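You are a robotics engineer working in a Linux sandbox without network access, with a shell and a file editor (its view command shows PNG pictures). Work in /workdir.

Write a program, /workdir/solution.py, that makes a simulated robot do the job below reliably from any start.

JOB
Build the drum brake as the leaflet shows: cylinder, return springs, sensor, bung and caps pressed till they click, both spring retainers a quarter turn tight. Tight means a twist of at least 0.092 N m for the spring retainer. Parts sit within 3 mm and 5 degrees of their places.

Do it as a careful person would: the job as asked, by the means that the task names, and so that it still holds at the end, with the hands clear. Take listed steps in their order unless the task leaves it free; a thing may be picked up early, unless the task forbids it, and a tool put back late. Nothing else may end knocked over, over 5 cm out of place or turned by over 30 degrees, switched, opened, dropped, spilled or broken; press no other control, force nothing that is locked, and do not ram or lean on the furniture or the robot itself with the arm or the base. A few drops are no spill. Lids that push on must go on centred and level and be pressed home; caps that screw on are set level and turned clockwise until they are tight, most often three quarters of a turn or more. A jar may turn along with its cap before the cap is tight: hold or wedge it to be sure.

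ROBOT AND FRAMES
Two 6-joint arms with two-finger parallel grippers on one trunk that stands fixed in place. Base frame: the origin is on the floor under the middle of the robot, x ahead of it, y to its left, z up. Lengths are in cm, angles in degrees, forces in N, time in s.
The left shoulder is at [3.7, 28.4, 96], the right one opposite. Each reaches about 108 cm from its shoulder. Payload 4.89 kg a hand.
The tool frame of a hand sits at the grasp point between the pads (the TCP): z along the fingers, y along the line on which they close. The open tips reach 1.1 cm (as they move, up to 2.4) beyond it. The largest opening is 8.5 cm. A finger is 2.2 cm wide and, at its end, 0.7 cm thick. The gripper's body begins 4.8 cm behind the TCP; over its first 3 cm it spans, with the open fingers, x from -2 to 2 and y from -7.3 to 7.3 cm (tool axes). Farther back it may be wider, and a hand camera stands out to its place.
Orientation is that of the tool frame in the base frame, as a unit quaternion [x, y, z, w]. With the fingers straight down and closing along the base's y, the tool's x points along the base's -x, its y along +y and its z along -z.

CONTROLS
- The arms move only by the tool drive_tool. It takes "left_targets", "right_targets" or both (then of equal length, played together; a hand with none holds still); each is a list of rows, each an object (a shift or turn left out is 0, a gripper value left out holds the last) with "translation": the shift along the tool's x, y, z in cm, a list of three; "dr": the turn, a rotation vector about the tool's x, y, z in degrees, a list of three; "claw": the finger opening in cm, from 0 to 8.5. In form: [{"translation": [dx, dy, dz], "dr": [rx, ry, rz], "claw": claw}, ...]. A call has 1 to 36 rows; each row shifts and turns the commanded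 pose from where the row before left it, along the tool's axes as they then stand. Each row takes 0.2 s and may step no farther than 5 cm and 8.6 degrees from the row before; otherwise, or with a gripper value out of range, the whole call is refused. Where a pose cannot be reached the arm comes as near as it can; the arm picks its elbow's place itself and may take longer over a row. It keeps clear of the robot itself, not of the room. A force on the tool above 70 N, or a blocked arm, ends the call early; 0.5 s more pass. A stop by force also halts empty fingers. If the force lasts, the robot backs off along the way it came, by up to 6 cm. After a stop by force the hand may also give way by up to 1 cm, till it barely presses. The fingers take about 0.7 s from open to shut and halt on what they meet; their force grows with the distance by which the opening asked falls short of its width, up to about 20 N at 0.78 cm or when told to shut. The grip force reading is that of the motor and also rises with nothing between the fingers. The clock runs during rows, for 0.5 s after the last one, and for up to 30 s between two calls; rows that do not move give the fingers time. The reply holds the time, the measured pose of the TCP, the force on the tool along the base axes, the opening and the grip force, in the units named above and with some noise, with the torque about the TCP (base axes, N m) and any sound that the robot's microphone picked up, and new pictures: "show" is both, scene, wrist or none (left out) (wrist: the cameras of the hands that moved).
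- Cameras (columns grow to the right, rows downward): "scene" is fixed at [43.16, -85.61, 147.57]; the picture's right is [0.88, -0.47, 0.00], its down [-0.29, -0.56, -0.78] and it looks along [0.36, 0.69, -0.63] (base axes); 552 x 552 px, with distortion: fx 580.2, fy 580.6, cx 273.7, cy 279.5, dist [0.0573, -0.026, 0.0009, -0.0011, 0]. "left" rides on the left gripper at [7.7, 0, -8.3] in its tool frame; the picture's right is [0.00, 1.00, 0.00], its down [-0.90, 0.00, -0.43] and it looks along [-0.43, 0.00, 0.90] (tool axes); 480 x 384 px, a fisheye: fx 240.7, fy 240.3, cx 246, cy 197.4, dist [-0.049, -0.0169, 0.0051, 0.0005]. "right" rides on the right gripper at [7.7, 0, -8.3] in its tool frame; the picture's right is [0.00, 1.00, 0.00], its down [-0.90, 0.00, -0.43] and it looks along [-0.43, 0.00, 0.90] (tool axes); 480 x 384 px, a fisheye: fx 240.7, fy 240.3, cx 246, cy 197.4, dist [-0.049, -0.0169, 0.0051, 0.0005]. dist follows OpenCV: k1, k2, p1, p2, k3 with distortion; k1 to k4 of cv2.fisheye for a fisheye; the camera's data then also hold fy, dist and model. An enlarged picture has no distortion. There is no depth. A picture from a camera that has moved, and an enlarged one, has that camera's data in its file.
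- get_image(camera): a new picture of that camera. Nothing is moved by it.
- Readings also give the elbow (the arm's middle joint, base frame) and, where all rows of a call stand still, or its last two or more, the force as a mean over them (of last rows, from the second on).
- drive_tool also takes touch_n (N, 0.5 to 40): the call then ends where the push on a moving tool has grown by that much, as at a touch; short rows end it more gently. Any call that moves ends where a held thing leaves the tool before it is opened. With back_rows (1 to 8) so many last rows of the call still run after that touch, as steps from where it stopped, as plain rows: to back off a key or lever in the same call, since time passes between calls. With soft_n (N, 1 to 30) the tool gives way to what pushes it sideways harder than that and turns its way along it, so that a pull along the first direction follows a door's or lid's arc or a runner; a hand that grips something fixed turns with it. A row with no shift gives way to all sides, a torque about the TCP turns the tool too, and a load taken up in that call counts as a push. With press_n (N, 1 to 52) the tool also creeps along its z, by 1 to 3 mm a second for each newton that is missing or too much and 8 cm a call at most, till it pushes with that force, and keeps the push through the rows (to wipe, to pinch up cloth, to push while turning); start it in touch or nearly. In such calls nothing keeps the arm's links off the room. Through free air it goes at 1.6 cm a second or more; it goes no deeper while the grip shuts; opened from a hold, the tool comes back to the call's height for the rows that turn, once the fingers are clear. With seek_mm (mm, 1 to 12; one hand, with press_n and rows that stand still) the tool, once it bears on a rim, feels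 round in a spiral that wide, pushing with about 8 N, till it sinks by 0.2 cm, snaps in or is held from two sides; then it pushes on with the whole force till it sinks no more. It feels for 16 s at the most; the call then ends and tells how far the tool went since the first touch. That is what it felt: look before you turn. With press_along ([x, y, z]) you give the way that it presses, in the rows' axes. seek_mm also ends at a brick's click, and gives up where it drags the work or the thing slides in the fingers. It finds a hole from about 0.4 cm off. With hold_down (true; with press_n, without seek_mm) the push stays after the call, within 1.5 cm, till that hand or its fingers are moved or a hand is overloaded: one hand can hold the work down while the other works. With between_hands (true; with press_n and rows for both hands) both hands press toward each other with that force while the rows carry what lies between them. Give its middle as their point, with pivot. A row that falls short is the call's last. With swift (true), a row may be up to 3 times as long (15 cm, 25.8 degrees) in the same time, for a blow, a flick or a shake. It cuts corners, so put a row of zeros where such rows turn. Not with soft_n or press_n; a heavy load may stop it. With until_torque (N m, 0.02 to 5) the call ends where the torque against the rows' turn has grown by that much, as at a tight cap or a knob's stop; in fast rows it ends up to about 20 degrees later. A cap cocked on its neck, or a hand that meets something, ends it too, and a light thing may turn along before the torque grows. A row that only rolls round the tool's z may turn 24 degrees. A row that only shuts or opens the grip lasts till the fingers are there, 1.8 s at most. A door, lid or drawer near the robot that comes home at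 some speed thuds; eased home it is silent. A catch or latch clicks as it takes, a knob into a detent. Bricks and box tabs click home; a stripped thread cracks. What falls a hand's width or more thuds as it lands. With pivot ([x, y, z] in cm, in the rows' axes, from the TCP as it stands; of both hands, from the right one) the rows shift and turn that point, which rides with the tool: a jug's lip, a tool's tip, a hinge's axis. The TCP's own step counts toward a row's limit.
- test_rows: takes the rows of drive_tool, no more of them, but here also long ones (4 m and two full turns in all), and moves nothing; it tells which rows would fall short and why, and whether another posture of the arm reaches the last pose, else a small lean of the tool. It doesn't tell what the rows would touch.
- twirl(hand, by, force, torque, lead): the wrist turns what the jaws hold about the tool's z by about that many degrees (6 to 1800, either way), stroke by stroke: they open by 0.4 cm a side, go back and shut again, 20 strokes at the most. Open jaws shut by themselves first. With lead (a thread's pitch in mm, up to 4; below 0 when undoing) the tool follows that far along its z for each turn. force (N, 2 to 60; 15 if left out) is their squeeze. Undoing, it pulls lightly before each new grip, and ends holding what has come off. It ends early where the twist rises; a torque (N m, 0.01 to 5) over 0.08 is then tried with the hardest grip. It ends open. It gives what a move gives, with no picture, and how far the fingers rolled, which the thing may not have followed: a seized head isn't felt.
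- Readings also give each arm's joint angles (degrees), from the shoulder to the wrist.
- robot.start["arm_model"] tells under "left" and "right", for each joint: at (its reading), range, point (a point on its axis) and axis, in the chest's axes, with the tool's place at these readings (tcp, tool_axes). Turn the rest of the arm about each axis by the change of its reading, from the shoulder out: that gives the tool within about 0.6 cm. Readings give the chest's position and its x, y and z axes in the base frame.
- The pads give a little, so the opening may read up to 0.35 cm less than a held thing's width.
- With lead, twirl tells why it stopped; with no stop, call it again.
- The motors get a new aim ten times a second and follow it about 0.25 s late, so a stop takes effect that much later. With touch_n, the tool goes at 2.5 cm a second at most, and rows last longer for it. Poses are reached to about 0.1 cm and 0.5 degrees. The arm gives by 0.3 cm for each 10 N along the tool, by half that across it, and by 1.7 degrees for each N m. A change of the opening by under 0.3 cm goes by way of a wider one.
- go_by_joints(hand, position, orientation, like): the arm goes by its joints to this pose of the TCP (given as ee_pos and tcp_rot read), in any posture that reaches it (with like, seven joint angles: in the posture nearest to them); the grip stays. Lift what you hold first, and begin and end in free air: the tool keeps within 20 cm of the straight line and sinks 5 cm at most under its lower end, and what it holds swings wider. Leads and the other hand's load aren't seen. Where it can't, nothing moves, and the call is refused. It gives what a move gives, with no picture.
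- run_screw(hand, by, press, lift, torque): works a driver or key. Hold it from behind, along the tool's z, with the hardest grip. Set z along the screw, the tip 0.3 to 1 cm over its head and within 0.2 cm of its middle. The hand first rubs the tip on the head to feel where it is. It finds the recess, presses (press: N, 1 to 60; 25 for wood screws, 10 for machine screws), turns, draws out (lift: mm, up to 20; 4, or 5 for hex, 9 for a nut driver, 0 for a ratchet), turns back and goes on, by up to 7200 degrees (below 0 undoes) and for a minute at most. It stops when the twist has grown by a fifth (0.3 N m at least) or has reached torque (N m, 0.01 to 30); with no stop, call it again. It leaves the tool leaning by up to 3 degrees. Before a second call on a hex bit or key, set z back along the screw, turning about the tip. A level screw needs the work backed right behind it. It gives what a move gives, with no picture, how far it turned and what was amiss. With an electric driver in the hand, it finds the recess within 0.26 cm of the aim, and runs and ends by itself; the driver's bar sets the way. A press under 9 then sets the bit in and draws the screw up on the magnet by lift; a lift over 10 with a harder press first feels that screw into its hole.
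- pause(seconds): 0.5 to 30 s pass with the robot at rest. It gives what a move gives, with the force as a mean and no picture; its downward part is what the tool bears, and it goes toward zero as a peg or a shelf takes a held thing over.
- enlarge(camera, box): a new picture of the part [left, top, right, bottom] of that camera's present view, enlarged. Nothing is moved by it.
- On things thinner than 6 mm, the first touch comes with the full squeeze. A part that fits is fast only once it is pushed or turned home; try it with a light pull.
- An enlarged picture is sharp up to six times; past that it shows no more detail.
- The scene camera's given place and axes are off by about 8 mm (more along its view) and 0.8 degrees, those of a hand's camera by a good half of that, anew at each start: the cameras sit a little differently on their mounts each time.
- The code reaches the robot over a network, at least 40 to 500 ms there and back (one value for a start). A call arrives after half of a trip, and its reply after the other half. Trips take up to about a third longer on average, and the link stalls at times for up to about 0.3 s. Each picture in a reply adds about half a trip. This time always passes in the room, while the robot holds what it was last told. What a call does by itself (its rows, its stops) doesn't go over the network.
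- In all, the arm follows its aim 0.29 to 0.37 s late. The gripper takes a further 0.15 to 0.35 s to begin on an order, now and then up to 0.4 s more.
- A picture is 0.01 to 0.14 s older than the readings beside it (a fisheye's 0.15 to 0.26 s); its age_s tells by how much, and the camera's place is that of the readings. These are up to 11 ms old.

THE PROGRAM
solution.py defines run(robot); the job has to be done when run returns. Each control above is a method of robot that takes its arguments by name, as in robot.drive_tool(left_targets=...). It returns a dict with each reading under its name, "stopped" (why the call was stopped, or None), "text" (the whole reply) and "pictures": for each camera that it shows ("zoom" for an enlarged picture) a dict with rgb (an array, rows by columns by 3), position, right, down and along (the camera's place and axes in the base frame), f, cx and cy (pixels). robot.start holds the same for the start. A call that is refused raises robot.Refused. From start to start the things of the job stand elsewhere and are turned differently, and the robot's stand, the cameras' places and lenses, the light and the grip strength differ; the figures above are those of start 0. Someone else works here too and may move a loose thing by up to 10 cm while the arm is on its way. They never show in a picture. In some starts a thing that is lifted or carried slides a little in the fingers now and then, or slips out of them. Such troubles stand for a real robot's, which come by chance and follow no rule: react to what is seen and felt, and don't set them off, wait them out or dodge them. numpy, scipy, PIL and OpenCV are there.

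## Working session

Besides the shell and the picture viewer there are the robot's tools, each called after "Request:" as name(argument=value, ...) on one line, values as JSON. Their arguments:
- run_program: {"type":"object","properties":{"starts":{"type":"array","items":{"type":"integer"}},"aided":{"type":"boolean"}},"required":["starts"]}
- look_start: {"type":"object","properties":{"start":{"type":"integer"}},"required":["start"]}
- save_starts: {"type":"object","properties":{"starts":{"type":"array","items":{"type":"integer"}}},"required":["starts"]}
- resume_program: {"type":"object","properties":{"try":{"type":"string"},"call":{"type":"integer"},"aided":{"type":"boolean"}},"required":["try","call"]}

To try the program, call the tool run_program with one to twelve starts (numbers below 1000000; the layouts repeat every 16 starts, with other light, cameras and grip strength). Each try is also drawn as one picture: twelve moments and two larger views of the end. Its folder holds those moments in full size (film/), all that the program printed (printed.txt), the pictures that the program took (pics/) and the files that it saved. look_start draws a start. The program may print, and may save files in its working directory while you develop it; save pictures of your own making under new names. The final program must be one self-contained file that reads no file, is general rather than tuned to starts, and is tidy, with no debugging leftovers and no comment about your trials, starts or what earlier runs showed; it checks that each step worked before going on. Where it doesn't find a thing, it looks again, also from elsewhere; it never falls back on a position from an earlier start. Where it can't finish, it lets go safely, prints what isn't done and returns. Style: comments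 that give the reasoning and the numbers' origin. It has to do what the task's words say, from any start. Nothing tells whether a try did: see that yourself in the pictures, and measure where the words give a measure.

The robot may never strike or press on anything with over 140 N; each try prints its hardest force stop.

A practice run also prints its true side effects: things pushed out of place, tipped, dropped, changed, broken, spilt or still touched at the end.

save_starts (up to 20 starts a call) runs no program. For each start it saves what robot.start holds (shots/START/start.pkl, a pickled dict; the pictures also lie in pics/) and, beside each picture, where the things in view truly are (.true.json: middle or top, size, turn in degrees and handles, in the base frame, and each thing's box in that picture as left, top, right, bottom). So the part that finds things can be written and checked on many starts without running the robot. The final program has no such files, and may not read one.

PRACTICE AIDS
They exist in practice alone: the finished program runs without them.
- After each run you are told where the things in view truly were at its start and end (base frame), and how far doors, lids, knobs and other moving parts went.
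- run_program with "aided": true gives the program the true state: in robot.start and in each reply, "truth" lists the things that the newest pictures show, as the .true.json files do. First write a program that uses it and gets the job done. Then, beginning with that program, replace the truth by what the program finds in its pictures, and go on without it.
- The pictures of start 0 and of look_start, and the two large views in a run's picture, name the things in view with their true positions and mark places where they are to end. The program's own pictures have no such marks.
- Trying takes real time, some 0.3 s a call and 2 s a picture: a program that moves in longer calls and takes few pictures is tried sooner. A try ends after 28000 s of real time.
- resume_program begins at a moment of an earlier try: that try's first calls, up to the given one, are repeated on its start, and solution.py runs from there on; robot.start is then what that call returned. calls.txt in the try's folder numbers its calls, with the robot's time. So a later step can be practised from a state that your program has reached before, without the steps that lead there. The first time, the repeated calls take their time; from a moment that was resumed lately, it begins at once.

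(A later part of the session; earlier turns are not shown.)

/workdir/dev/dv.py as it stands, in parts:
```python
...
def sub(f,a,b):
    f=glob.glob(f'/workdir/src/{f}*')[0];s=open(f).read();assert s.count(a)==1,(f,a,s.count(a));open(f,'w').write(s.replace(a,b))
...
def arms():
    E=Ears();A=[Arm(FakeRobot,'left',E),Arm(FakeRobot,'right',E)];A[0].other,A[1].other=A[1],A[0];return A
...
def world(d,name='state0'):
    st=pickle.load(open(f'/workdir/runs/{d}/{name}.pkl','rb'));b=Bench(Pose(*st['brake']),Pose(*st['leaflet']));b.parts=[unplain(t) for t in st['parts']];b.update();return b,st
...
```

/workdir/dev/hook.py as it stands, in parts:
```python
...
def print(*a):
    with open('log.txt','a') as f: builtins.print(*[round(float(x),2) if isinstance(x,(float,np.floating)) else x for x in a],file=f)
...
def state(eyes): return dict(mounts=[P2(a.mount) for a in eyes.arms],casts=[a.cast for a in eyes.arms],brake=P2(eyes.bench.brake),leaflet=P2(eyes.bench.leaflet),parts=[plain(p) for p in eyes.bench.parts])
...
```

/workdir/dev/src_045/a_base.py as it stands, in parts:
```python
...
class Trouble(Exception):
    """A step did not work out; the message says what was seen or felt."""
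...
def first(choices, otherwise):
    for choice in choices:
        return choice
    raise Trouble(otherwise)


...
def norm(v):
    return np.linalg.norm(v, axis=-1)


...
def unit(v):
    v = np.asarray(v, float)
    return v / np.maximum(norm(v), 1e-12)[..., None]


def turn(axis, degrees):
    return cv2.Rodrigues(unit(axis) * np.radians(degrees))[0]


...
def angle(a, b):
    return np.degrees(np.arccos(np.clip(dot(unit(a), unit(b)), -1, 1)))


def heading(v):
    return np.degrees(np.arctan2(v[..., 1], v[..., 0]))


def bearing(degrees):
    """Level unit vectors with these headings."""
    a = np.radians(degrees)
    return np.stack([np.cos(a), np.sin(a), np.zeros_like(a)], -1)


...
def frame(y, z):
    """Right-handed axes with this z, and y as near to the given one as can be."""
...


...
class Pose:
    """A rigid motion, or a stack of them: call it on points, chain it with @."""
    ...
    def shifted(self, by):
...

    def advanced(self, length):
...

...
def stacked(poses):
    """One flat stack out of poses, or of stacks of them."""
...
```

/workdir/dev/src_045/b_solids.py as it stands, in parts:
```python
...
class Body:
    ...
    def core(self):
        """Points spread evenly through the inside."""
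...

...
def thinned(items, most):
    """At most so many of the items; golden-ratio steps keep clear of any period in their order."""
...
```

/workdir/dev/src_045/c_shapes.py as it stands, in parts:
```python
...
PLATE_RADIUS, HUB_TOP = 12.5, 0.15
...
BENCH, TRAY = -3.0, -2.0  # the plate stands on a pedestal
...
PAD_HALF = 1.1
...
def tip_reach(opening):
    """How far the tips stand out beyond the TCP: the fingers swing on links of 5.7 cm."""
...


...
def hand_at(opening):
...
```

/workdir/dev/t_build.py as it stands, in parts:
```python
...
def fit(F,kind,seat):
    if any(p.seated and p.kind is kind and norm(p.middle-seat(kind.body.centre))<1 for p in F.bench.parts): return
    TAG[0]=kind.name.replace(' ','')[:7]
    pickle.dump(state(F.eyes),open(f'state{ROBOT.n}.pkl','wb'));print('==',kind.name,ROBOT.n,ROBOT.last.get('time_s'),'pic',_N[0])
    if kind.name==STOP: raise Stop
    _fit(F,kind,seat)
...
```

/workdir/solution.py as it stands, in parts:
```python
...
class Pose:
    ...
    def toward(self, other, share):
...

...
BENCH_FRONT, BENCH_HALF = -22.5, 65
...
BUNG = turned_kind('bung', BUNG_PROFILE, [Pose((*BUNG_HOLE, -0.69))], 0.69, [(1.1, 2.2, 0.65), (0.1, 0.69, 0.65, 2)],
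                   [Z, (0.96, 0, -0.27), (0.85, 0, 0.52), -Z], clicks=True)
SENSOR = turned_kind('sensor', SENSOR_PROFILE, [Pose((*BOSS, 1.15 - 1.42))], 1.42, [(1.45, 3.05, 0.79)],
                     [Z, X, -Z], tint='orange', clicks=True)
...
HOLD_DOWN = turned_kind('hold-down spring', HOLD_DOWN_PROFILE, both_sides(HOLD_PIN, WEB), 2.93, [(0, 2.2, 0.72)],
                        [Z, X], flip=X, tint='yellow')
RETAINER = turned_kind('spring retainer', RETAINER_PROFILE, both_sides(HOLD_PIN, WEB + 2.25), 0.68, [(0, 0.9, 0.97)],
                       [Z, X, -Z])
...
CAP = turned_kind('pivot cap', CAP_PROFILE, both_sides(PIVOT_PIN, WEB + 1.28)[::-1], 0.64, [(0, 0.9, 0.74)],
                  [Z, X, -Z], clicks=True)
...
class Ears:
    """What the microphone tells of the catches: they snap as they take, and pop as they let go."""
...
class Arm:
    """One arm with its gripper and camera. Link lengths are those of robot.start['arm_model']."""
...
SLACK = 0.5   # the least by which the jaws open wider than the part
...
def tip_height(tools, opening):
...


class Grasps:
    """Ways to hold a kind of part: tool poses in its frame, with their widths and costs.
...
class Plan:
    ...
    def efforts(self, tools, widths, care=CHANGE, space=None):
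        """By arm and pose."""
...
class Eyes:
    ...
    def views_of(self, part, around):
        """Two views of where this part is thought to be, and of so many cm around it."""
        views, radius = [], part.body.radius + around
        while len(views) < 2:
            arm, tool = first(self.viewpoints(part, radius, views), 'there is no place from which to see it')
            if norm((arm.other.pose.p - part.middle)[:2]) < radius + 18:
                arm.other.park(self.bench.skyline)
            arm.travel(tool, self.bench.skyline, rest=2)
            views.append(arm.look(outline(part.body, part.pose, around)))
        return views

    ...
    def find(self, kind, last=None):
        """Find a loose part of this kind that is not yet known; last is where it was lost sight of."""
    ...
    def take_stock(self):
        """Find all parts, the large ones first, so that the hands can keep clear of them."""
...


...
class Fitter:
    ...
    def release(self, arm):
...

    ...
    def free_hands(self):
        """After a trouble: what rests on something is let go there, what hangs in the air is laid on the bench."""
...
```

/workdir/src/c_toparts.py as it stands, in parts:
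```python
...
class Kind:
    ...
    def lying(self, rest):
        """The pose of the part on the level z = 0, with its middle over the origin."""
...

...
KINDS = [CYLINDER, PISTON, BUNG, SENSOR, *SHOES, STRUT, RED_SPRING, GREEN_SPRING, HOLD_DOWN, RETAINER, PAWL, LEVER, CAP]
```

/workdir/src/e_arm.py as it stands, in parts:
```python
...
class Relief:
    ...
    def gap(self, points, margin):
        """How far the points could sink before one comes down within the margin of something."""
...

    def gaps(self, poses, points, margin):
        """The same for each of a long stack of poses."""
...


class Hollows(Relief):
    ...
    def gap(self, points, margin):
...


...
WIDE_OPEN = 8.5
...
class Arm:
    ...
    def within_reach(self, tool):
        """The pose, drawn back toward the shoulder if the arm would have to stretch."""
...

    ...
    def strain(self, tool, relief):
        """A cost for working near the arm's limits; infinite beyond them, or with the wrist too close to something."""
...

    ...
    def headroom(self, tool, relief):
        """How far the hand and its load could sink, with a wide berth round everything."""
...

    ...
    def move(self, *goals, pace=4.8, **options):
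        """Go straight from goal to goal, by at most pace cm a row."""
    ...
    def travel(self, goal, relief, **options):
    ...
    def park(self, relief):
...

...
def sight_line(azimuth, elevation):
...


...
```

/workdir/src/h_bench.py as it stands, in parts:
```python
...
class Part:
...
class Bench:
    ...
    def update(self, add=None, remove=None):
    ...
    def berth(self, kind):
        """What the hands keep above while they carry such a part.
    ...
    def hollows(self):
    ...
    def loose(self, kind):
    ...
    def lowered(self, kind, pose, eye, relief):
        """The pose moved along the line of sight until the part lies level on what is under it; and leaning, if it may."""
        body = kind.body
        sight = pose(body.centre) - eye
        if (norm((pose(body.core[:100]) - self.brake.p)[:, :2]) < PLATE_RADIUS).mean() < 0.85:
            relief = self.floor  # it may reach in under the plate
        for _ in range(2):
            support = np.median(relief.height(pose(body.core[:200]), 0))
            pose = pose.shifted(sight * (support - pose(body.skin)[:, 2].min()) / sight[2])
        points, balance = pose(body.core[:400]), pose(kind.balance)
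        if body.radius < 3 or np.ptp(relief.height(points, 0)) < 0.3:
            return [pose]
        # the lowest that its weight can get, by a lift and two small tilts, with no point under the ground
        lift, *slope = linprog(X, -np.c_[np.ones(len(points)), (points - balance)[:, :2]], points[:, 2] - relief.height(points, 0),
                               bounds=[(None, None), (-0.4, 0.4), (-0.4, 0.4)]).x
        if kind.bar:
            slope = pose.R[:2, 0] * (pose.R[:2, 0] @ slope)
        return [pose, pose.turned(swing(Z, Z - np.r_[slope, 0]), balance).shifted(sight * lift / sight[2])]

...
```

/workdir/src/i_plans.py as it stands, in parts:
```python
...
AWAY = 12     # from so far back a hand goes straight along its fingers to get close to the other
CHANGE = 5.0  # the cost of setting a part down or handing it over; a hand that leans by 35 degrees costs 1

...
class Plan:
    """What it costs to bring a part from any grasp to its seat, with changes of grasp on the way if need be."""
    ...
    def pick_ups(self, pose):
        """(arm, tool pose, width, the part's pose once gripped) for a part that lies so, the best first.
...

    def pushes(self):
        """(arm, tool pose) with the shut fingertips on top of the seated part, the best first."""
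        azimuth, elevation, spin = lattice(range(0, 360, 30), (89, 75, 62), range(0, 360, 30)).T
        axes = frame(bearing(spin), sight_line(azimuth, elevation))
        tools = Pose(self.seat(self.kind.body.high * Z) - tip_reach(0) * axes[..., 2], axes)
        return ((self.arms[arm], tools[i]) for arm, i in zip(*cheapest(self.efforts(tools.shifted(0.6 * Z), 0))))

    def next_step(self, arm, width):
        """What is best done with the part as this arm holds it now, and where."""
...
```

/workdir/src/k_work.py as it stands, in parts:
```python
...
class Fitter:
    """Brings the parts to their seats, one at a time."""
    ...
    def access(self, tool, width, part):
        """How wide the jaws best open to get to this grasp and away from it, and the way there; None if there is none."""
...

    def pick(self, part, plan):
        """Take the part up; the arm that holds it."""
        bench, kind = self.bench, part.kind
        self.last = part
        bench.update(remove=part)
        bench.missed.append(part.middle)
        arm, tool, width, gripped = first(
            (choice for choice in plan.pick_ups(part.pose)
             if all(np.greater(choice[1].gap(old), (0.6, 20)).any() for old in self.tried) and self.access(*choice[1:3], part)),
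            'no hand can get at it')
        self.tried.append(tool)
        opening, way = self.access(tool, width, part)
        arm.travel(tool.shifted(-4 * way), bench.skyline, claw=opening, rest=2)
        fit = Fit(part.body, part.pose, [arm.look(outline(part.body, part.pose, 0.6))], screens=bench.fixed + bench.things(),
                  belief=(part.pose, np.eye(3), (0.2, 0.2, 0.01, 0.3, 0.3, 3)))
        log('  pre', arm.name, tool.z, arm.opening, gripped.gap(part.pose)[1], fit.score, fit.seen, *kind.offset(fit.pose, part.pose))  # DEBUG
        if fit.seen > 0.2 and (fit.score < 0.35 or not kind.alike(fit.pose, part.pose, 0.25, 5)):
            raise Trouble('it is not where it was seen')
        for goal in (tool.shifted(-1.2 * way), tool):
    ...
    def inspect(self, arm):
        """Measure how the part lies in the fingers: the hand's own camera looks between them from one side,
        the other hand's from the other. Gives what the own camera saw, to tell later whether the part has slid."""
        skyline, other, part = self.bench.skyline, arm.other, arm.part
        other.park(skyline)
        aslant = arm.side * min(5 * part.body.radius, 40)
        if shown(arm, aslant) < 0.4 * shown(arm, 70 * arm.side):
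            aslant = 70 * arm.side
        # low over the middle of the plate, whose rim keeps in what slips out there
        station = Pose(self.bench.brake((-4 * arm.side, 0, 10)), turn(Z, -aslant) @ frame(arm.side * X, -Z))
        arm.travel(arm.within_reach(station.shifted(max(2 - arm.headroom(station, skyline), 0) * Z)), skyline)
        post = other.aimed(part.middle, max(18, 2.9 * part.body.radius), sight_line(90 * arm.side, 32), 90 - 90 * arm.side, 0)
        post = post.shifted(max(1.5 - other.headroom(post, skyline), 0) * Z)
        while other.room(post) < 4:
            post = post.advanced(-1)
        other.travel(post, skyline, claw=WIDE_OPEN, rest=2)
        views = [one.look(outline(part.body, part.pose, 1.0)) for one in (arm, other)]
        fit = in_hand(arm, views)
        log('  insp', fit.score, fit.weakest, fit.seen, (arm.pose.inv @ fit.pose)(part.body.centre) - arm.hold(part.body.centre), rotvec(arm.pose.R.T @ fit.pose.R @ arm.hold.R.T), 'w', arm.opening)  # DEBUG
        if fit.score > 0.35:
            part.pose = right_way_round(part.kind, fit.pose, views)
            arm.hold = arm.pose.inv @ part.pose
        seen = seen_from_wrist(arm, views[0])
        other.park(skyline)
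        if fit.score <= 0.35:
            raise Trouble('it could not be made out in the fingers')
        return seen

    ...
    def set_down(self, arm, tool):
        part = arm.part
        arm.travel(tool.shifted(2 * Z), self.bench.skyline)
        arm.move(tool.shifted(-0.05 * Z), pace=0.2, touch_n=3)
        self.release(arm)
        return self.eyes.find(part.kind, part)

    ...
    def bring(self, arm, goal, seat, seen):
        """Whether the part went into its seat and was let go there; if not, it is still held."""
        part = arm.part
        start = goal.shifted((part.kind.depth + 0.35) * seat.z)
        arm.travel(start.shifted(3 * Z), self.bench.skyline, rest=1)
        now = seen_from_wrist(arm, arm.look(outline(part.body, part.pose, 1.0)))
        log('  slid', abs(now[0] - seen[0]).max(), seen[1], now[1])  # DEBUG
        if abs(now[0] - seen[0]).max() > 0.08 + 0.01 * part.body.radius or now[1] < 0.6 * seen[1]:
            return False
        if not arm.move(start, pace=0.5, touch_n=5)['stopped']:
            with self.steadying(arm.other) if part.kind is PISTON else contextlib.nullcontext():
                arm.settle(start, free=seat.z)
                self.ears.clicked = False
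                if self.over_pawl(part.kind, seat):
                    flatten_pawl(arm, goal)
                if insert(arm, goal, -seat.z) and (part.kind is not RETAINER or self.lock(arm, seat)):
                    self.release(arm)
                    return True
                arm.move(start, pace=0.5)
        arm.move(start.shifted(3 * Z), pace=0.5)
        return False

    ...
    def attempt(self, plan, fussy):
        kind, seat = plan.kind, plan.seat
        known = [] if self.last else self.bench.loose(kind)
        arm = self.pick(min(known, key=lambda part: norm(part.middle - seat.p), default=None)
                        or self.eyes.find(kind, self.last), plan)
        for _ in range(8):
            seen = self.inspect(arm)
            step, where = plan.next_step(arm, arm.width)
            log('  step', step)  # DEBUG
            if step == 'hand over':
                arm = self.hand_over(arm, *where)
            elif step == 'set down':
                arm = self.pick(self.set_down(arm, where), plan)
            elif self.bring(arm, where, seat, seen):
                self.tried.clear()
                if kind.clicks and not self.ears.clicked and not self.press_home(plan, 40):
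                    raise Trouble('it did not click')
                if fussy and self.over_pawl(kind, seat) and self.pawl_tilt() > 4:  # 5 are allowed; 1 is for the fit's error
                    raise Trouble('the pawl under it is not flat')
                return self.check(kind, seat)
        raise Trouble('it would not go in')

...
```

```bash
cd /workdir && ./dv <<'E'
sub('k_',"""        skyline, other, part = self.bench.skyline, arm.other, arm.part
        other.park(skyline)
""","""        skyline, berth, other, part = self.bench.skyline, self.bench.berth(arm.part.kind), arm.other, arm.part
        other.park(skyline)
""")
sub('k_',"""        station = Pose(self.bench.brake((-4 * arm.side, 0, 10)), turn(Z, -aslant) @ frame(arm.side * X, -Z))
        arm.travel(arm.within_reach(station.shifted(max(2 - arm.headroom(station, skyline), 0) * Z)), skyline)
""","""        station = Pose(self.bench.brake((-4 * arm.side, 1.5 * part.kind.round, 10)), turn(Z, -aslant) @ frame(arm.side * X, -Z))
        station = arm.within_reach(station)
        arm.travel(arm.within_reach(station.shifted((2 - arm.headroom(station, berth)) * Z)), berth)
""")
sub('k_',"other.headroom(post, skyline)","other.headroom(post, berth)")
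sub('k_',"""        arm.travel(tool.shifted(2 * Z), self.bench.skyline)
        arm.move(tool.shifted(-0.05""","""        arm.travel(tool.shifted(2 * Z), self.bench.berth(part.kind))
        arm.move(tool.shifted(-0.05""")
sub('k_',"arm.travel(start.shifted(3 * Z), self.bench.skyline, rest=1)","arm.travel(start.shifted(3 * Z), self.bench.berth(part.kind), rest=1)")
sub('k_',"""            seen = self.inspect(arm)
            step, where = plan.next_step(arm, arm.width)
""","""            step, where = plan.next_step(arm, arm.width) if kind.round else (None, None)
            if step != 'set down':  # for that, it is known well enough how a round part lies in the fingers
                seen = self.inspect(arm)
                step, where = plan.next_step(arm, arm.width)
""")
sub('k_',"""        arm, tool, width, gripped = first(
            (choice for choice in plan.pick_ups(part.pose)
             if all(np.greater(choice[1].gap(old), (0.6, 20)).any() for old in self.tried) and self.access(*choice[1:3], part)),
            'no hand can get at it')
""","""        for arm, tool, width, gripped in plan.pick_ups(part.pose):
            if all(np.greater(tool.gap(old), (0.6, 20)).any() for old in self.tried) and self.access(tool, width, part):
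                break
        else:
            self.rake(part, *first(plan.rakings(part), 'no hand can get at it'))
            raise Trouble('it had to be pushed into the open')
""")
sub('k_',"""    def pick(self, part, plan):
""","""    def rake(self, part, arm, tool, stroke):
        \"\"\"Push a part along the bench with one finger.\"\"\"
        arm.travel(tool.advanced(-RUN_UP), self.bench.skyline, claw=WIDE_OPEN)
        if not arm.move(tool, pace=0.5, touch_n=5)['stopped']:
            arm.move(tool.shifted(stroke), pace=0.3, touch_n=5)
            part.pose = part.pose.shifted(arm.pose.p - tool.p)
            self.bench.missed.clear()
        log('  rake', arm.name, tool.z, stroke, arm.pose.p - tool.p, arm.force)  # DEBUG
        arm.move(arm.pose.advanced(-RUN_UP), pace=0.8)

    def pick(self, part, plan):
""")
sub('i_',"""CHANGE = 5.0""","""RUN_UP = 7    # and from so far back to get a finger under the plate
CHANGE = 5.0""")
sub('i_',"""    def pushes(self):
""","""    def rakings(self, part):
        \"\"\"(arm, tool pose, level stroke) that push a part into the open, the shortest first.

        The lower finger of the open hand does it, with its side; leaning by 57 degrees, it gets 2.5 cm under the plate.
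        \"\"\"
        bench, hand, space = self.bench, hand_at(WIDE_OPEN), self.bench.hollows()
        points, strokes = part.pose(thinned(part.body.skin, 100)) + 0.3 * Z, []
        for way in bearing(np.arange(0, 360, 10)):
            moved = points + np.outer(range(1, 15), way)[:, None]
            good = np.cumprod(space.gap(moved, 0) > 0) & (bench.relief.gap(moved, 1.5) > 0)
            strokes += [(good.argmax() + 2) * way] * int(good.any())
        for stroke, tilt, side, up in itertools.product(sorted(strokes, key=norm), (35, 47, 57), (1, -1), (1, -1)):
            way = unit(stroke)
            inward = side * np.cross(Z, way)
            axes = frame(up * Z, sight_line(heading(inward), 90 - tilt))
            tip = part.middle + (((points - part.middle) @ way).min() - PAD_HALF - 0.4) * way + 0.2 * inward
            tool = Pose(np.r_[tip[:2], points[:, 2].min()] - axes @ (0, -up * (WIDE_OPEN / 2 + 0.7), tip_reach(WIDE_OPEN)), axes)
            run_up = stacked([tool.advanced(-back) for back in range(RUN_UP + 1)])
            path = stacked([run_up, run_up.shifted(stroke), *(tool.shifted(way * step) for step in np.arange(1, norm(stroke)))])
            for arm in self.arms:
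                if (np.isfinite(arm.strain(path, bench.relief)).all() and space.gaps(path, hand.fingers, 0.2).min() > 0.05
                        and space.gaps(path, hand.rest, 0.8).min() > 0.05):
                    yield arm, tool, stroke

    def pushes(self):
""")
sub('h_',"""        if (norm((pose(body.core[:100]) - self.brake.p)[:, :2]) < PLATE_RADIUS).mean() < 0.85:
            relief = self.floor  # it may reach in under the plate
""","""        raised = pose.shifted(sight * max((self.brake.p - pose(body.centre))[2], 0) / sight[2])
        if (norm((raised(body.core[:100]) - self.brake.p)[:, :2]) < PLATE_RADIUS).mean() < 0.85:
            relief = self.floor  # it is seen past the rim, and may lie under the plate
""")
E
cat > dev/ev_rake.py <<'E'
from dv import *
A=arms();F=Fitter.__new__(Fitter);F.arms=A;rng=np.random.default_rng(0)
todo=[(k,s) for k in KINDS for s in k.seats]
d=sys.argv[1]
states=sorted(int(re.findall(r'state(\d+)',f)[0]) for f in glob.glob(f'/workdir/runs/{d}/state*'))
for i in map(int,sys.argv[2:]):
    (kind,seat),n=todo[i],states[i]
    b,st=world(d,f'state{n}');b.update(remove=b.loose(kind)[0]);F.bench=b
    plan=Plan(kind,b.brake@seat,A,b)
    for r in (13.2,12.3,11.5,10.8,10.2):
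        row=[];t=time.time()
        for az in range(0,360,30):
            pose=Pose(b.brake([*(r*bearing(az))[:2],BENCH]),turn(Z,rng.uniform(0,360)))@kind.lying(kind.rests[rng.integers(min(3,len(kind.rests)))])
            part=Part(kind,pose,1)
            if b.hollows().gap(pose(kind.body.skin)+.1*Z,0)<0: row.append('    .  ');continue
            c=next(plan.rakings(part),None)
            row.append('    -  ' if c is None else f'{c[0].name[0]}{angle(c[1].z,-Z):3.0f}/{norm(c[2]):2.0f}')
        print(kind.name[:8],r,*row,round(time.time()-t,1))
E
cd dev; python ev_rake.py 044_start105 1 10 16 14
```

```text
piston 13.2     .       .       .       .       .       .   l 35/ 6     .       .       .   r 57/ 5     .   1.0
piston 12.3     .       .       .       .       .       .       .       .       .       .       .       .   0.0
piston 11.5     .       .       .       .       .       .       .       .       .       .       .       .   0.0
piston 10.8     .       .       .       .       .       .       .       .       .       .       .       .   0.0
piston 10.2     .       .       .       .       .       .       .       .       .       .       .       .   0.0
hold-dow 13.2 r 57/ 4 r 57/ 4     -       -       -   l 57/ 4 l 57/ 4 l 57/ 4 l 57/ 4     -   r 57/ 4 r 57/ 4 7.0
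hold-dow 12.3 r 57/ 6 r 57/ 6     -       -       -   l 57/ 6 l 57/ 6 l 57/ 6 l 47/ 6 l 35/ 8 r 57/ 6 r 57/ 5 7.6
hold-dow 11.5 r 57/ 8 r 57/ 8     -       -       -   l 57/ 8 l 57/ 8 r 57/ 8 l 57/ 8     -   l 57/ 8 r 57/ 8 8.9
hold-dow 10.8 r 57/11     -       -       -       -       -   l 57/12 l 57/12     -       -       -   r 57/12 11.2
hold-dow 10.2     -       -       -       -       -       -       -       -       -       -       -       -   12.5
pivot ca 13.2 r 57/ 4 r 57/ 4     -       -       -   l 57/ 4 l 57/ 4 l 57/ 4 l 57/ 4     -   r 57/ 3 r 57/ 4 7.2
pivot ca 12.3 r 57/ 6 r 57/ 6     -       -       -   l 47/ 6 l 57/ 6 l 57/ 6 l 57/ 5 l 47/ 6 l 57/ 5 r 57/ 5 7.7
pivot ca 11.5 r 57/ 8 r 57/ 7     -       -       -       -   l 57/ 8 l 57/ 8 l 57/ 8     -   l 57/ 8 r 57/ 8 10.3
pivot ca 10.8 r 57/11     -       -       -       -       -   l 57/12 l 57/12     -       -       -   r 57/12 13.2
pivot ca 10.2     -       -       -       -       -       -       -       -       -       -       -       -   14.0
pawl 13.2 r 57/ 6 r 57/ 7     -       -       -   l 57/ 3 l 57/ 5 l 57/ 5 l 57/ 6 l 57/ 4 l 57/ 7 r 57/ 8 7.3
pawl 12.3     .   r 57/ 9     -       -       -   l 47/15 l 57/ 8     .   l 57/ 7 l 47/11 l 57/10 r 57/ 8 6.7
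pawl 11.5 r 57/ 9     -       .       -       .       -   l 57/ 9     .       .       -   l 57/ 8     .   5.7
pawl 10.8 r 57/13     -       -       -       -       -   l 57/12 l 57/15     -       -       -   r 57/13 10.8
pawl 10.2     .       -       -       -       -       .       -       -       -       -       -       -   9.2
```

```bash
cd /workdir && ./dv <<'E'
sub('i_',"""            good = np.cumprod(space.gap(moved, 0) > 0) & (bench.relief.gap(moved, 1.5) > 0)
""","""            good = np.cumprod(space.gap(moved, 0) > 0) & (bench.relief.gap(moved, 1.5) > 0) & (bench.from_edge(moved) > 5)
""")
sub('i_',"""        edge = (places(footprint)[..., 0] - bench.brake.p[0] - BENCH_FRONT).min(1)
""","""        edge = bench.from_edge(places(footprint))
""")
sub('h_',"""    def off_limits(self""","""    def from_edge(self, points):
        return (points[..., 0] - self.brake.p[0] - BENCH_FRONT).min(-1)

    def off_limits(self""")
E
cat > dev/t_rake.py <<'E'
def rake_test(robot):
    ears=Ears();arms=[Arm(robot,'left',ears),Arm(robot,'right',ears)];arms[0].other,arms[1].other=arms[1],arms[0]
    F=Fitter(arms);F.eyes.take_stock();b=F.bench;rng=np.random.default_rng(START)
    for kind in (HOLD_DOWN,CAP,RETAINER,SENSOR,HOLD_DOWN,CAP,RETAINER,BUNG):
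      try:
        TAG[0]=kind.name.replace(' ','')[:7]
        plan=Plan(kind,b.brake@kind.seats[0],arms,b);F.last=None;F.tried=[]
        part=max(b.loose(kind),key=lambda p:norm(p.middle-b.brake.p));arm=F.pick(part,plan)
        held=Grasps(kind,[arm.hold.inv],[arm.width],[0]);lv=held.leaving[...,0];ok=np.flatnonzero(np.isfinite(lv.min(1)));rest=rng.choice(ok)
        tool=kind.lying(kind.rests[rest])@kind.turns[lv[rest].argmin()]@arm.hold.inv;tool=tool.shifted(max(.16-tip_height(tool,arm.width+SLACK),0)*Z)
        depth=rng.uniform(11,12.8);hand=hand_at(WIDE_OPEN);sp=b.hollows();got=None
        for _ in range(400):
            out=bearing(rng.uniform(55,305));at=b.brake.p+BENCH*Z;T=Pose(at+16*out,turn(Z,rng.uniform(0,360)))@tool
            if not np.isfinite(plan.efforts(stacked([T]),arm.width)[arms.index(arm),0]) or b.relief.gap(T(arm.hold(kind.body.skin)),1)<-.1: continue
            for a,up in itertools.product(arms,(1,-1)):
                R=frame(up*Z,sight_line(heading(-out),33));P=Pose(at+(depth+.4)*out+.3*Z-R@(0,-up*4.95,tip_reach(8.5)),R);P0=P.shifted((18.7-depth)*out)
                path=stacked([P.toward(P0,s) for s in np.linspace(0,1,6)]+[P0.advanced(-7)])
                if np.isfinite(a.strain(path,b.relief)).all() and sp.gaps(path,np.vstack([hand.fingers,hand.rest]),.3).min()>.05: got=a,P,P0
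            if got: break
        if not got: print('no place');F.free_hands();continue
        arm.travel(T.shifted(2*Z),b.skyline);arm.move(T.shifted(-.05*Z),pace=.2,touch_n=3);F.release(arm);arm.park(b.skyline)
        a,P,P0=got;a.travel(P0.advanced(-7),b.skyline,claw=8.5);a.move(P0,P,pace=.4,touch_n=5);a.move(a.pose.advanced(-7),pace=1)
        part.pose=part.pose.shifted(rng.uniform(-4,4,3)*(1,1,0));F.last=part;F.tried=[]
        pickle.dump(state(F.eyes),open(f'state{ROBOT.n}.pkl','wb'))
        print('==',kind.name,'rest',rest,'pushed to',at+depth*out,'r',depth,'az',heading(out),ROBOT.n,'pic',_N[0])
        for i in range(4):
            try:
                p=F.eyes.find(kind,F.last);print('   at r',norm((p.middle-b.brake.p)[:2]));arm=F.pick(p,plan);print('   PICKED');break
            except Trouble as t: print('  !!',t);F.free_hands()
        else: print('   GAVE UP');continue
        F.free_hands();F.eyes.find(kind,F.last)
      except (Trouble,Missing) as t: print('   FAILED',t);F.free_hands()
      if ROBOT.n>650: break
if START in RAKE: _run=rake_test
E
./build dev; printf "RAKE=(125,126,127,128)\nexec(open('/workdir/dev/t_rake.py').read())\n" >> solution.py; cat solution.py; cat sm
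```

```text
RESUME=None;STOP='none'
exec(open('/workdir/dev/hook.py').read())
exec(open('/workdir/dev/t_build.py').read())
RAKE=(125,126,127,128)
exec(open('/workdir/dev/t_rake.py').read())
#!/bin/bash
cd /workdir; for d in runs/$1*; do echo "--- $d"; awk '/^== /{h=$0} !/^  (pre|insp|step|slid|check|follow|twist|steady)|^   |^== [^E]|## [0-9]* [0-9.]* snap (None|.*force on the tool ch)/{ if(h!="" && $0!~/END/){print h;h=""} print}' $d/log.txt | sed 's/stopped in row//; s/; the commanded pose.*//; s/array//g; s/  */ /g' | cut -c1-${2:-200} | tail -n +2; done
```

Request:
run_program(starts=[125,126,127,128,129,130,131,132], aided=true)

```text
start 125: the program ran to its end; ended at 3147 s after 1317 calls; force stops 0; side effects: none; picture: runs/047_start125/film.png
truly, at the start (base frame, cm): brake piston middle [61.7, 25.1, 75.2], turned -82.0 degrees; brake piston middle [70.1, 39.8, 76.2], turned -82.0 degrees; silver brake shoe middle [84.5, 17.5, 75.9], turned -85.0 degrees; blue brake shoe middle [80.9, -23.0, 75.9], turned 76.0 degrees; adjuster strut middle [64.4, 44.8, 75.5], turned -90.0 degrees; yellow hold-down spring middle [71.3, -47.4, 74.7], turned -13.0 degrees; yellow hold-down spring middle [70.3, -38.0, 76.1], turned 33.0 degrees; handbrake lever middle [73.2, -53.3, 74.6], turned 64.0 degrees; adjuster pawl middle [62.3, -48.1, 74.3], turned -103.0 degrees; wheel cylinder middle [99.2, 41.9, 76.1], turned 130.0 degrees; red return spring middle [76.8, 43.0, 75.8], turned 96.0 degrees; green return spring middle [82.0, 33.1, 76.2], turned 166.0 degrees; spring retainer middle [87.7, -54.8, 74.4], turned -135.0 degrees; spring retainer middle [71.0, -10.8, 74.4], turned 89.0 degrees; white pivot cap middle [98.0, -47.8,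 74.5], turned -55.0 degrees; white pivot cap middle [62.7, -23.5, 74.5], turned 78.0 degrees
truly, at the end (base frame, cm): brake piston middle [61.7, 25.1, 75.2], turned -82.0 degrees; brake piston middle [70.1, 39.8, 76.2], turned -82.0 degrees; silver brake shoe middle [84.5, 17.5, 75.9], turned -85.0 degrees; blue brake shoe middle [80.9, -23.0, 75.9], turned 76.0 degrees; adjuster strut middle [64.4, 44.8, 75.5], turned -90.0 degrees; yellow hold-down spring middle [71.2, -3.8, 75.1], turned 0.0 degrees; yellow hold-down spring middle [70.3, -38.0, 76.1], turned 33.0 degrees; handbrake lever middle [73.2, -53.3, 74.6], turned 64.0 degrees; adjuster pawl middle [62.3, -48.1, 74.3], turned -103.0 degrees; wheel cylinder middle [98.9, 35.3, 76.1], turned 130.0 degrees; red return spring middle [76.8, 43.0, 75.8], turned 96.0 degrees; green return spring middle [82.0, 33.1, 76.2], turned 166.0 degrees; spring retainer middle [71.6, 4.0, 74.4], turned -48.0 degrees; spring retainer middle [71.0, -10.8, 74.4], turned 89.0 degrees; white pivot cap middle [62.7, -23.5, 74.5], turned 78.0 degrees; orange speed sensor middle [97.8, 30.6, 76.0], turned 117.0 degrees

start 126: the program ran to its end; ended at 2914 s after 1132 calls; force stops 0; side effects: none; picture: runs/047_start126/film.png
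truly, at the start (base frame, cm): brake piston middle [88.7, 42.7, 75.2], turned -116.0 degrees; brake piston middle [71.5, 37.5, 76.2], turned 76.0 degrees; silver brake shoe middle [72.6, 6.9, 75.9], turned -83.0 degrees; blue brake shoe middle [88.8, -23.6, 75.9], turned -87.0 degrees; adjuster strut middle [80.4, 26.8, 76.7], turned 5.0 degrees; yellow hold-down spring middle [66.8, -6.8, 75.1], turned 159.0 degrees; yellow hold-down spring middle [62.7, -29.0, 75.1], turned -87.0 degrees; handbrake lever middle [108.0, -34.0, 74.6], turned 22.0 degrees; adjuster pawl middle [90.4, -40.8, 75.3], turned -112.0 degrees; wheel cylinder middle [70.1, 18.3, 76.1], turned 60.0 degrees; red return spring middle [64.4, 39.3, 75.1], turned -107.0 degrees; green return spring middle [78.5, 35.7, 75.5], turned 111.0 degrees; spring retainer middle [73.7, -19.5, 74.4], turned 155.0 degrees; spring retainer middle [66.3, -34.4, 75.0], turned -6.0 degrees; white pivot cap middle [100.8, -52.4, 74.5], turned 5.0 degrees; white pivot cap middle [78.8, -46.0, 75.5], turned 97.0 degrees
truly, at the end (base frame, cm): brake piston middle [88.7, 42.7, 75.2], turned -116.0 degrees; brake piston middle [71.5, 37.5, 76.2], turned 76.0 degrees; silver brake shoe middle [72.6, 6.9, 75.9], turned -83.0 degrees; blue brake shoe middle [88.8, -23.6, 75.9], turned -87.0 degrees; adjuster strut middle [80.4, 26.8, 76.7], turned 5.0 degrees; yellow hold-down spring middle [66.8, -6.8, 75.1], turned 159.0 degrees; yellow hold-down spring middle [74.2, -14.1, 75.1], turned 31.0 degrees; handbrake lever middle [108.0, -34.0, 74.6], turned 22.0 degrees; adjuster pawl middle [90.4, -40.8, 75.3], turned -112.0 degrees; wheel cylinder middle [70.1, 18.3, 76.1], turned 60.0 degrees; red return spring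 middle [64.4, 39.3, 75.1], turned -107.0 degrees; green return spring middle [78.5, 35.7, 75.5], turned 111.0 degrees; spring retainer middle [73.9, -19.5, 74.4], turned 153.0 degrees; spring retainer middle [70.2, -10.1, 74.4], turned -142.0 degrees; white pivot cap middle [72.6, -13.5, 74.5], turned -2.0 degrees; white pivot cap middle [78.8, -46.0, 75.5], turned 97.0 degrees

start 127: the program ran to its end; ended at 3379 s after 1437 calls; force stops 0; side effects: none; picture: runs/047_start127/film.png
truly, at the start (base frame, cm): brake piston middle [70.4, 33.8, 76.2], turned 175.0 degrees; brake piston middle [90.1, 42.6, 75.2], turned -139.0 degrees; silver brake shoe middle [80.5, 13.7, 75.9], turned -82.0 degrees; blue brake shoe middle [76.9, -24.0, 75.9], turned 93.0 degrees; adjuster strut middle [98.8, 26.6, 74.8], turned 101.0 degrees; yellow hold-down spring middle [98.0, -11.8, 75.1], turned -54.0 degrees; yellow hold-down spring middle [81.5, -39.1, 76.1], turned 24.0 degrees; handbrake lever middle [96.7, -37.8, 74.6], turned 18.0 degrees; adjuster pawl middle [75.4, -57.9, 74.3], turned 6.0 degrees; wheel cylinder middle [61.8, 31.6, 76.1], turned 117.0 degrees; red return spring middle [79.6, 35.1, 75.9], turned -40.0 degrees; green return spring middle [96.1, 7.7, 74.9], turned -107.0 degrees; spring retainer middle [90.5, -49.1, 75.4], turned -149.0 degrees; spring retainer middle [67.0, -15.3, 74.4], turned 73.0 degrees; white pivot cap middle [71.0, -44.9, 75.5], turned -154.0 degrees; white pivot cap middle [78.6, -52.2, 74.5], turned -69.0 degrees
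truly, at the end (base frame, cm): brake piston middle [70.4, 33.8, 76.2], turned 175.0 degrees; brake piston middle [90.1, 42.6, 75.2], turned -139.0 degrees; silver brake shoe middle [80.5, 13.7, 75.9], turned -82.0 degrees; blue brake shoe middle [76.9, -24.0, 75.9], turned 93.0 degrees; adjuster strut middle [98.8, 26.6, 74.8], turned 101.0 degrees; yellow hold-down spring middle [98.0, -11.8, 75.1], turned -54.0 degrees; yellow hold-down spring middle [70.9, -10.0, 75.1], turned -3.0 degrees; handbrake lever middle [96.7, -37.8, 74.6], turned 18.0 degrees; adjuster pawl middle [75.4, -57.9, 74.3], turned 6.0 degrees; wheel cylinder middle [61.8, 31.6, 76.1], turned 117.0 degrees; red return spring middle [79.6, 35.1, 75.9], turned -40.0 degrees; green return spring middle [96.1, 7.7, 74.9], turned -107.0 degrees; spring retainer middle [69.2, -3.5, 74.4], turned 149.0 degrees; spring retainer middle [67.0, -15.3, 74.4], turned 73.0 degrees; white pivot cap middle [71.0, -44.9, 75.5], turned -154.0 degrees; white pivot cap middle [86.6, -58.1, 74.5], turned 6.0 degrees

start 128: the program ran to its end; ended at 2633 s after 983 calls; force stops 0; side effects: none; picture: runs/047_start128/film.png
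truly, at the start (base frame, cm): brake piston middle [77.3, 47.5, 75.2], turned 116.0 degrees; brake piston middle [61.2, 45.0, 75.2], turned -76.0 degrees; silver brake shoe middle [83.1, 12.5, 75.9], turned -99.0 degrees; blue brake shoe middle [73.5, -14.8, 75.9], turned -130.0 degrees; adjuster strut middle [79.5, 36.5, 76.7], turned -90.0 degrees; yellow hold-down spring middle [85.7, -58.2, 75.1], turned 80.0 degrees; yellow hold-down spring middle [93.4, -19.8, 75.1], turned -131.0 degrees; handbrake lever middle [103.8, -40.3, 74.6], turned 40.0 degrees; adjuster pawl middle [89.6, -36.8, 75.3], turned 86.0 degrees; wheel cylinder middle [101.3, 30.0, 76.1], turned -99.0 degrees; red return spring middle [83.6, 36.2, 75.5], turned -96.0 degrees; green return spring middle [95.4, 43.6, 75.2], turned -157.0 degrees; spring retainer middle [73.6, -50.9, 74.4], turned 51.0 degrees; spring retainer middle [77.7, -28.1, 74.4], turned 73.0 degrees; white pivot cap middle [87.8, -51.7, 74.5], turned -141.0 degrees; white pivot cap middle [92.4, -50.2, 74.5], turned 119.0 degrees
truly, at the end (base frame, cm): brake piston middle [77.3, 47.5, 75.2], turned 116.0 degrees; brake piston middle [61.2, 45.0, 75.2], turned -76.0 degrees; silver brake shoe middle [83.1, 12.5, 75.9], turned -99.0 degrees; blue brake shoe middle [73.5, -14.8, 75.9], turned -130.0 degrees; adjuster strut middle [79.5, 36.5, 76.7], turned -90.0 degrees; yellow hold-down spring middle [70.8, 0.2, 75.1], turned -123.0 degrees; yellow hold-down spring middle [93.4, -19.8, 75.1], turned -131.0 degrees; handbrake lever middle [103.8, -40.3, 74.6], turned 40.0 degrees; adjuster pawl middle [89.6, -36.8, 75.3], turned 86.0 degrees; wheel cylinder middle [101.3, 30.0, 76.1], turned -99.0 degrees;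 red return spring middle [83.6, 36.2, 75.5], turned -96.0 degrees; green return spring middle [95.4, 43.6, 75.2], turned -157.0 degrees; spring retainer middle [71.5, 4.0, 74.4], turned 25.0 degrees; spring retainer middle [77.7, -28.1, 74.4], turned 73.0 degrees; white pivot cap middle [82.3, -53.2, 74.5], turned -175.0 degrees; white pivot cap middle [92.4, -50.2, 74.5], turned 119.0 degrees

start 129: the program ran to its end; ended at 1026 s after 351 calls; force stops 0; side effects: none; picture: runs/047_start129/film.png
truly, at the start (base frame, cm): brake piston middle [66.2, 12.3, 75.2], turned 118.0 degrees; brake piston middle [63.1, -4.3, 75.2], turned 18.0 degrees; silver brake shoe middle [81.5, 4.9, 75.9], turned -106.0 degrees; blue brake shoe middle [80.8, -27.9, 75.9], turned -79.0 degrees; adjuster strut middle [80.2, 25.7, 75.8], turned -3.0 degrees; yellow hold-down spring middle [65.2, -61.9, 75.1], turned -32.0 degrees; yellow hold-down spring middle [60.6, -32.6, 75.1], turned 2.0 degrees; handbrake lever middle [79.5, -43.9, 75.6], turned 172.0 degrees; adjuster pawl middle [65.9, -47.0, 74.7], turned 36.0 degrees; wheel cylinder middle [100.8, 28.8, 76.1], turned -13.0 degrees; red return spring middle [70.8, 34.4, 75.8], turned 35.0 degrees; green return spring middle [96.5, 17.8, 74.9], turned 100.0 degrees; spring retainer middle [76.5, -61.9, 74.4], turned 59.0 degrees; spring retainer middle [86.3, -39.0, 75.0], turned -1.0 degrees; white pivot cap middle [76.3, -56.4, 74.5], turned 46.0 degrees; white pivot cap middle [88.9, -45.2, 75.5], turned 90.0 degrees
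truly, at the end (base frame, cm): brake piston middle [66.2, 12.3, 75.2], turned 118.0 degrees; brake piston middle [86.2, -9.8, 78.2], turned 42.0 degrees; silver brake shoe middle [81.5, 4.9, 75.9], turned -106.0 degrees; blue brake shoe middle [80.8, -27.9, 75.9], turned -79.0 degrees; adjuster strut middle [80.2, 25.7, 75.8], turned -3.0 degrees; yellow hold-down spring middle [65.2, -61.9, 75.1], turned -32.0 degrees; yellow hold-down spring middle [60.6, -32.6, 75.1], turned 2.0 degrees; handbrake lever middle [79.5, -43.9, 75.6], turned 172.0 degrees; adjuster pawl middle [65.9, -47.0, 74.7], turned 36.0 degrees; wheel cylinder middle [89.3, -11.0, 78.4], turned -90.0 degrees; red return spring middle [70.8, 34.4, 75.8], turned 35.0 degrees; green return spring middle [96.5, 17.8, 74.9], turned 100.0 degrees; spring retainer middle [76.5, -61.9, 74.4], turned 59.0 degrees; spring retainer middle [86.3, -39.0, 75.0], turned -1.0 degrees; white pivot cap middle [76.3, -56.4, 74.5], turned 46.0 degrees; white pivot cap middle [88.9, -45.2, 75.5], turned 90.0 degrees

start 130: the program ran to its end; ended at 2183 s after 859 calls; force stops 0; side effects: none; picture: runs/047_start130/film.png
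truly, at the start (base frame, cm): brake piston middle [61.5, 22.4, 75.2], turned 86.0 degrees; brake piston middle [70.5, 44.5, 75.2], turned 71.0 degrees; silver brake shoe middle [73.5, 12.9, 75.9], turned -96.0 degrees; blue brake shoe middle [79.5, -28.3, 75.9], turned -85.0 degrees; adjuster strut middle [79.8, 29.6, 76.2], turned -24.0 degrees; yellow hold-down spring middle [86.0, -55.5, 75.1], turned -96.0 degrees; yellow hold-down spring middle [71.7, -55.8, 75.1], turned 65.0 degrees; handbrake lever middle [105.2, -43.5, 74.6], turned 68.0 degrees; adjuster pawl middle [96.0, -28.8, 74.3], turned -53.0 degrees; wheel cylinder middle [65.2, 43.4, 76.1], turned -69.0 degrees; red return spring middle [99.7, 33.7, 75.1], turned -143.0 degrees; green return spring middle [82.1, 36.8, 75.8], turned -169.0 degrees; spring retainer middle [75.1, -49.7, 75.4], turned -10.0 degrees; spring retainer middle [69.5, -45.5, 75.4], turned -97.0 degrees; white pivot cap middle [61.4, -23.4, 74.5], turned -161.0 degrees; white pivot cap middle [62.3, -31.4, 74.5], turned -19.0 degrees
truly, at the end (base frame, cm): brake piston middle [89.3, -3.5, 79.1], turned 90.0 degrees; brake piston middle [89.3, -8.5, 79.1], turned -90.0 degrees; silver brake shoe middle [80.0, 0.3, 79.2], turned -90.0 degrees; blue brake shoe middle [80.0, -12.3, 79.2], turned -90.0 degrees; adjuster strut middle [83.4, -6.0, 79.4], turned -90.0 degrees; yellow hold-down spring middle [79.7, 3.2, 80.4], turned 24.0 degrees; yellow hold-down spring middle [79.7, -15.2, 80.4], turned 162.0 degrees; handbrake lever middle [80.6, -11.9, 79.9], turned -90.0 degrees; adjuster pawl middle [83.8, 0.1, 79.9], turned -88.0 degrees; wheel cylinder middle [89.3, -6.0, 78.4], turned 90.0 degrees; red return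 spring middle [86.1, -6.0, 79.5], turned 90.0 degrees; green return spring middle [73.9, -6.0, 79.5], turned 90.0 degrees; spring retainer middle [79.7, -15.2, 82.0], turned -70.0 degrees; spring retainer middle [79.7, 3.2, 82.0], turned -146.0 degrees; white pivot cap middle [85.3, -14.4, 81.1], turned 114.0 degrees; white pivot cap middle [85.2, 2.4, 81.0], turned -62.0 degrees

start 131: the program ran to its end; ended at 1954 s after 790 calls; force stops 0; side effects: none; picture: runs/047_start131/film.png
truly, at the start (base frame, cm): brake piston middle [81.5, 52.0, 75.3], turned 77.0 degrees; brake piston middle [84.4, 35.4, 76.2], turned -32.0 degrees; silver brake shoe middle [83.0, 20.0, 75.9], turned -94.0 degrees; blue brake shoe middle [82.6, -10.5, 75.9], turned -91.0 degrees; adjuster strut middle [62.8, 27.2, 74.8], turned 124.0 degrees; yellow hold-down spring middle [89.6, -34.6, 76.1], turned 52.0 degrees; yellow hold-down spring middle [66.9, 1.8, 75.1], turned -80.0 degrees; handbrake lever middle [84.8, -49.3, 74.6], turned 57.0 degrees; adjuster pawl middle [74.9, -31.9, 75.3], turned 152.0 degrees; wheel cylinder middle [69.9, 55.5, 76.1], turned 55.0 degrees; red return spring middle [98.2, 44.6, 74.9], turned -80.0 degrees; green return spring middle [88.7, 49.7, 75.4], turned -139.0 degrees; spring retainer middle [66.2, -20.8, 74.4], turned -71.0 degrees; spring retainer middle [98.2, -32.1, 74.4], turned 5.0 degrees; white pivot cap middle [66.9, -15.8, 74.5], turned 129.0 degrees; white pivot cap middle [89.6, -25.1, 75.5], turned -12.0 degrees
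truly, at the end (base frame, cm): brake piston middle [89.3, 1.5, 79.1], turned -90.0 degrees; brake piston middle [89.3, 6.5, 79.1], turned 90.0 degrees; silver brake shoe middle [80.0, 10.3, 79.2], turned -90.0 degrees; blue brake shoe middle [80.0, -2.3, 79.2], turned -90.0 degrees; adjuster strut middle [83.4, 4.0, 79.4], turned -90.0 degrees; yellow hold-down spring middle [79.7, -5.2, 80.4], turned 163.0 degrees; yellow hold-down spring middle [79.7, 13.1, 80.4], turned -1.0 degrees; handbrake lever middle [80.6, -2.0, 79.9], turned -90.0 degrees; adjuster pawl middle [83.7, 10.1, 79.9], turned -90.0 degrees; wheel cylinder middle [89.3, 4.0, 78.4], turned -90.0 degrees; red return spring middle [86.1, 4.0, 79.5], turned -90.0 degrees; green return spring middle [73.9, 4.0, 79.5], turned 90.0 degrees; spring retainer middle [79.7, 13.2, 82.0], turned -142.0 degrees; spring retainer middle [79.7, -5.2, 82.0], turned -76.0 degrees; white pivot cap middle [85.2, 12.3, 81.0], turned 156.0 degrees; white pivot cap middle [85.3, -4.4, 81.0], turned -7.0 degrees

start 132: the program ran to its end; ended at 782 s after 326 calls; force stops 0; side effects: none; picture: runs/047_start132/film.png
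truly, at the start (base frame, cm): brake piston middle [61.9, 24.2, 75.2], turned 158.0 degrees; brake piston middle [73.9, 38.0, 75.2], turned 158.0 degrees; silver brake shoe middle [64.4, -6.8, 75.9], turned -27.0 degrees; blue brake shoe middle [75.7, -27.3, 75.9], turned -94.0 degrees; adjuster strut middle [80.1, 15.6, 75.3], turned 121.0 degrees; yellow hold-down spring middle [61.9, -31.3, 75.1], turned 94.0 degrees; yellow hold-down spring middle [90.8, -35.6, 75.1], turned 133.0 degrees; handbrake lever middle [96.7, -63.4, 74.6], turned 103.0 degrees; adjuster pawl middle [66.2, -59.6, 74.3], turned 147.0 degrees; wheel cylinder middle [97.5, 23.7, 76.1], turned -17.0 degrees; red return spring middle [86.4, 33.7, 75.9], turned -102.0 degrees; green return spring middle [100.3, 14.3, 74.9], turned -88.0 degrees; spring retainer middle [78.6, -59.9, 74.4], turned -116.0 degrees; spring retainer middle [66.4, -36.2, 74.4], turned 0.0 degrees; white pivot cap middle [97.5, -29.3, 74.5], turned -169.0 degrees; white pivot cap middle [79.6, -51.3, 75.5], turned 124.0 degrees
truly, at the end (base frame, cm): brake piston middle [86.1, -4.5, 78.3], turned -41.0 degrees; brake piston middle [73.9, 38.0, 75.2], turned 158.0 degrees; silver brake shoe middle [64.4, -6.8, 75.9], turned -27.0 degrees; blue brake shoe middle [75.7, -27.3, 75.9], turned -94.0 degrees; adjuster strut middle [82.7, 8.6, 74.8], turned 120.0 degrees; yellow hold-down spring middle [61.9, -31.3, 75.1], turned 94.0 degrees; yellow hold-down spring middle [90.8, -35.6, 75.1], turned 133.0 degrees; handbrake lever middle [96.7, -63.4, 74.6], turned 103.0 degrees; adjuster pawl middle [66.2, -59.6, 74.3], turned 147.0 degrees; wheel cylinder middle [89.3, -11.0, 78.4], turned -90.0 degrees; red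 return spring middle [86.4, 33.7, 75.9], turned -102.0 degrees; green return spring middle [100.3, 14.3, 74.9], turned -88.0 degrees; spring retainer middle [78.6, -59.9, 74.4], turned -116.0 degrees; spring retainer middle [66.4, -36.2, 74.4], turned 0.0 degrees; white pivot cap middle [97.5, -29.3, 74.5], turned -169.0 degrees; white pivot cap middle [79.6, -51.3, 75.5], turned 124.0 degrees
```

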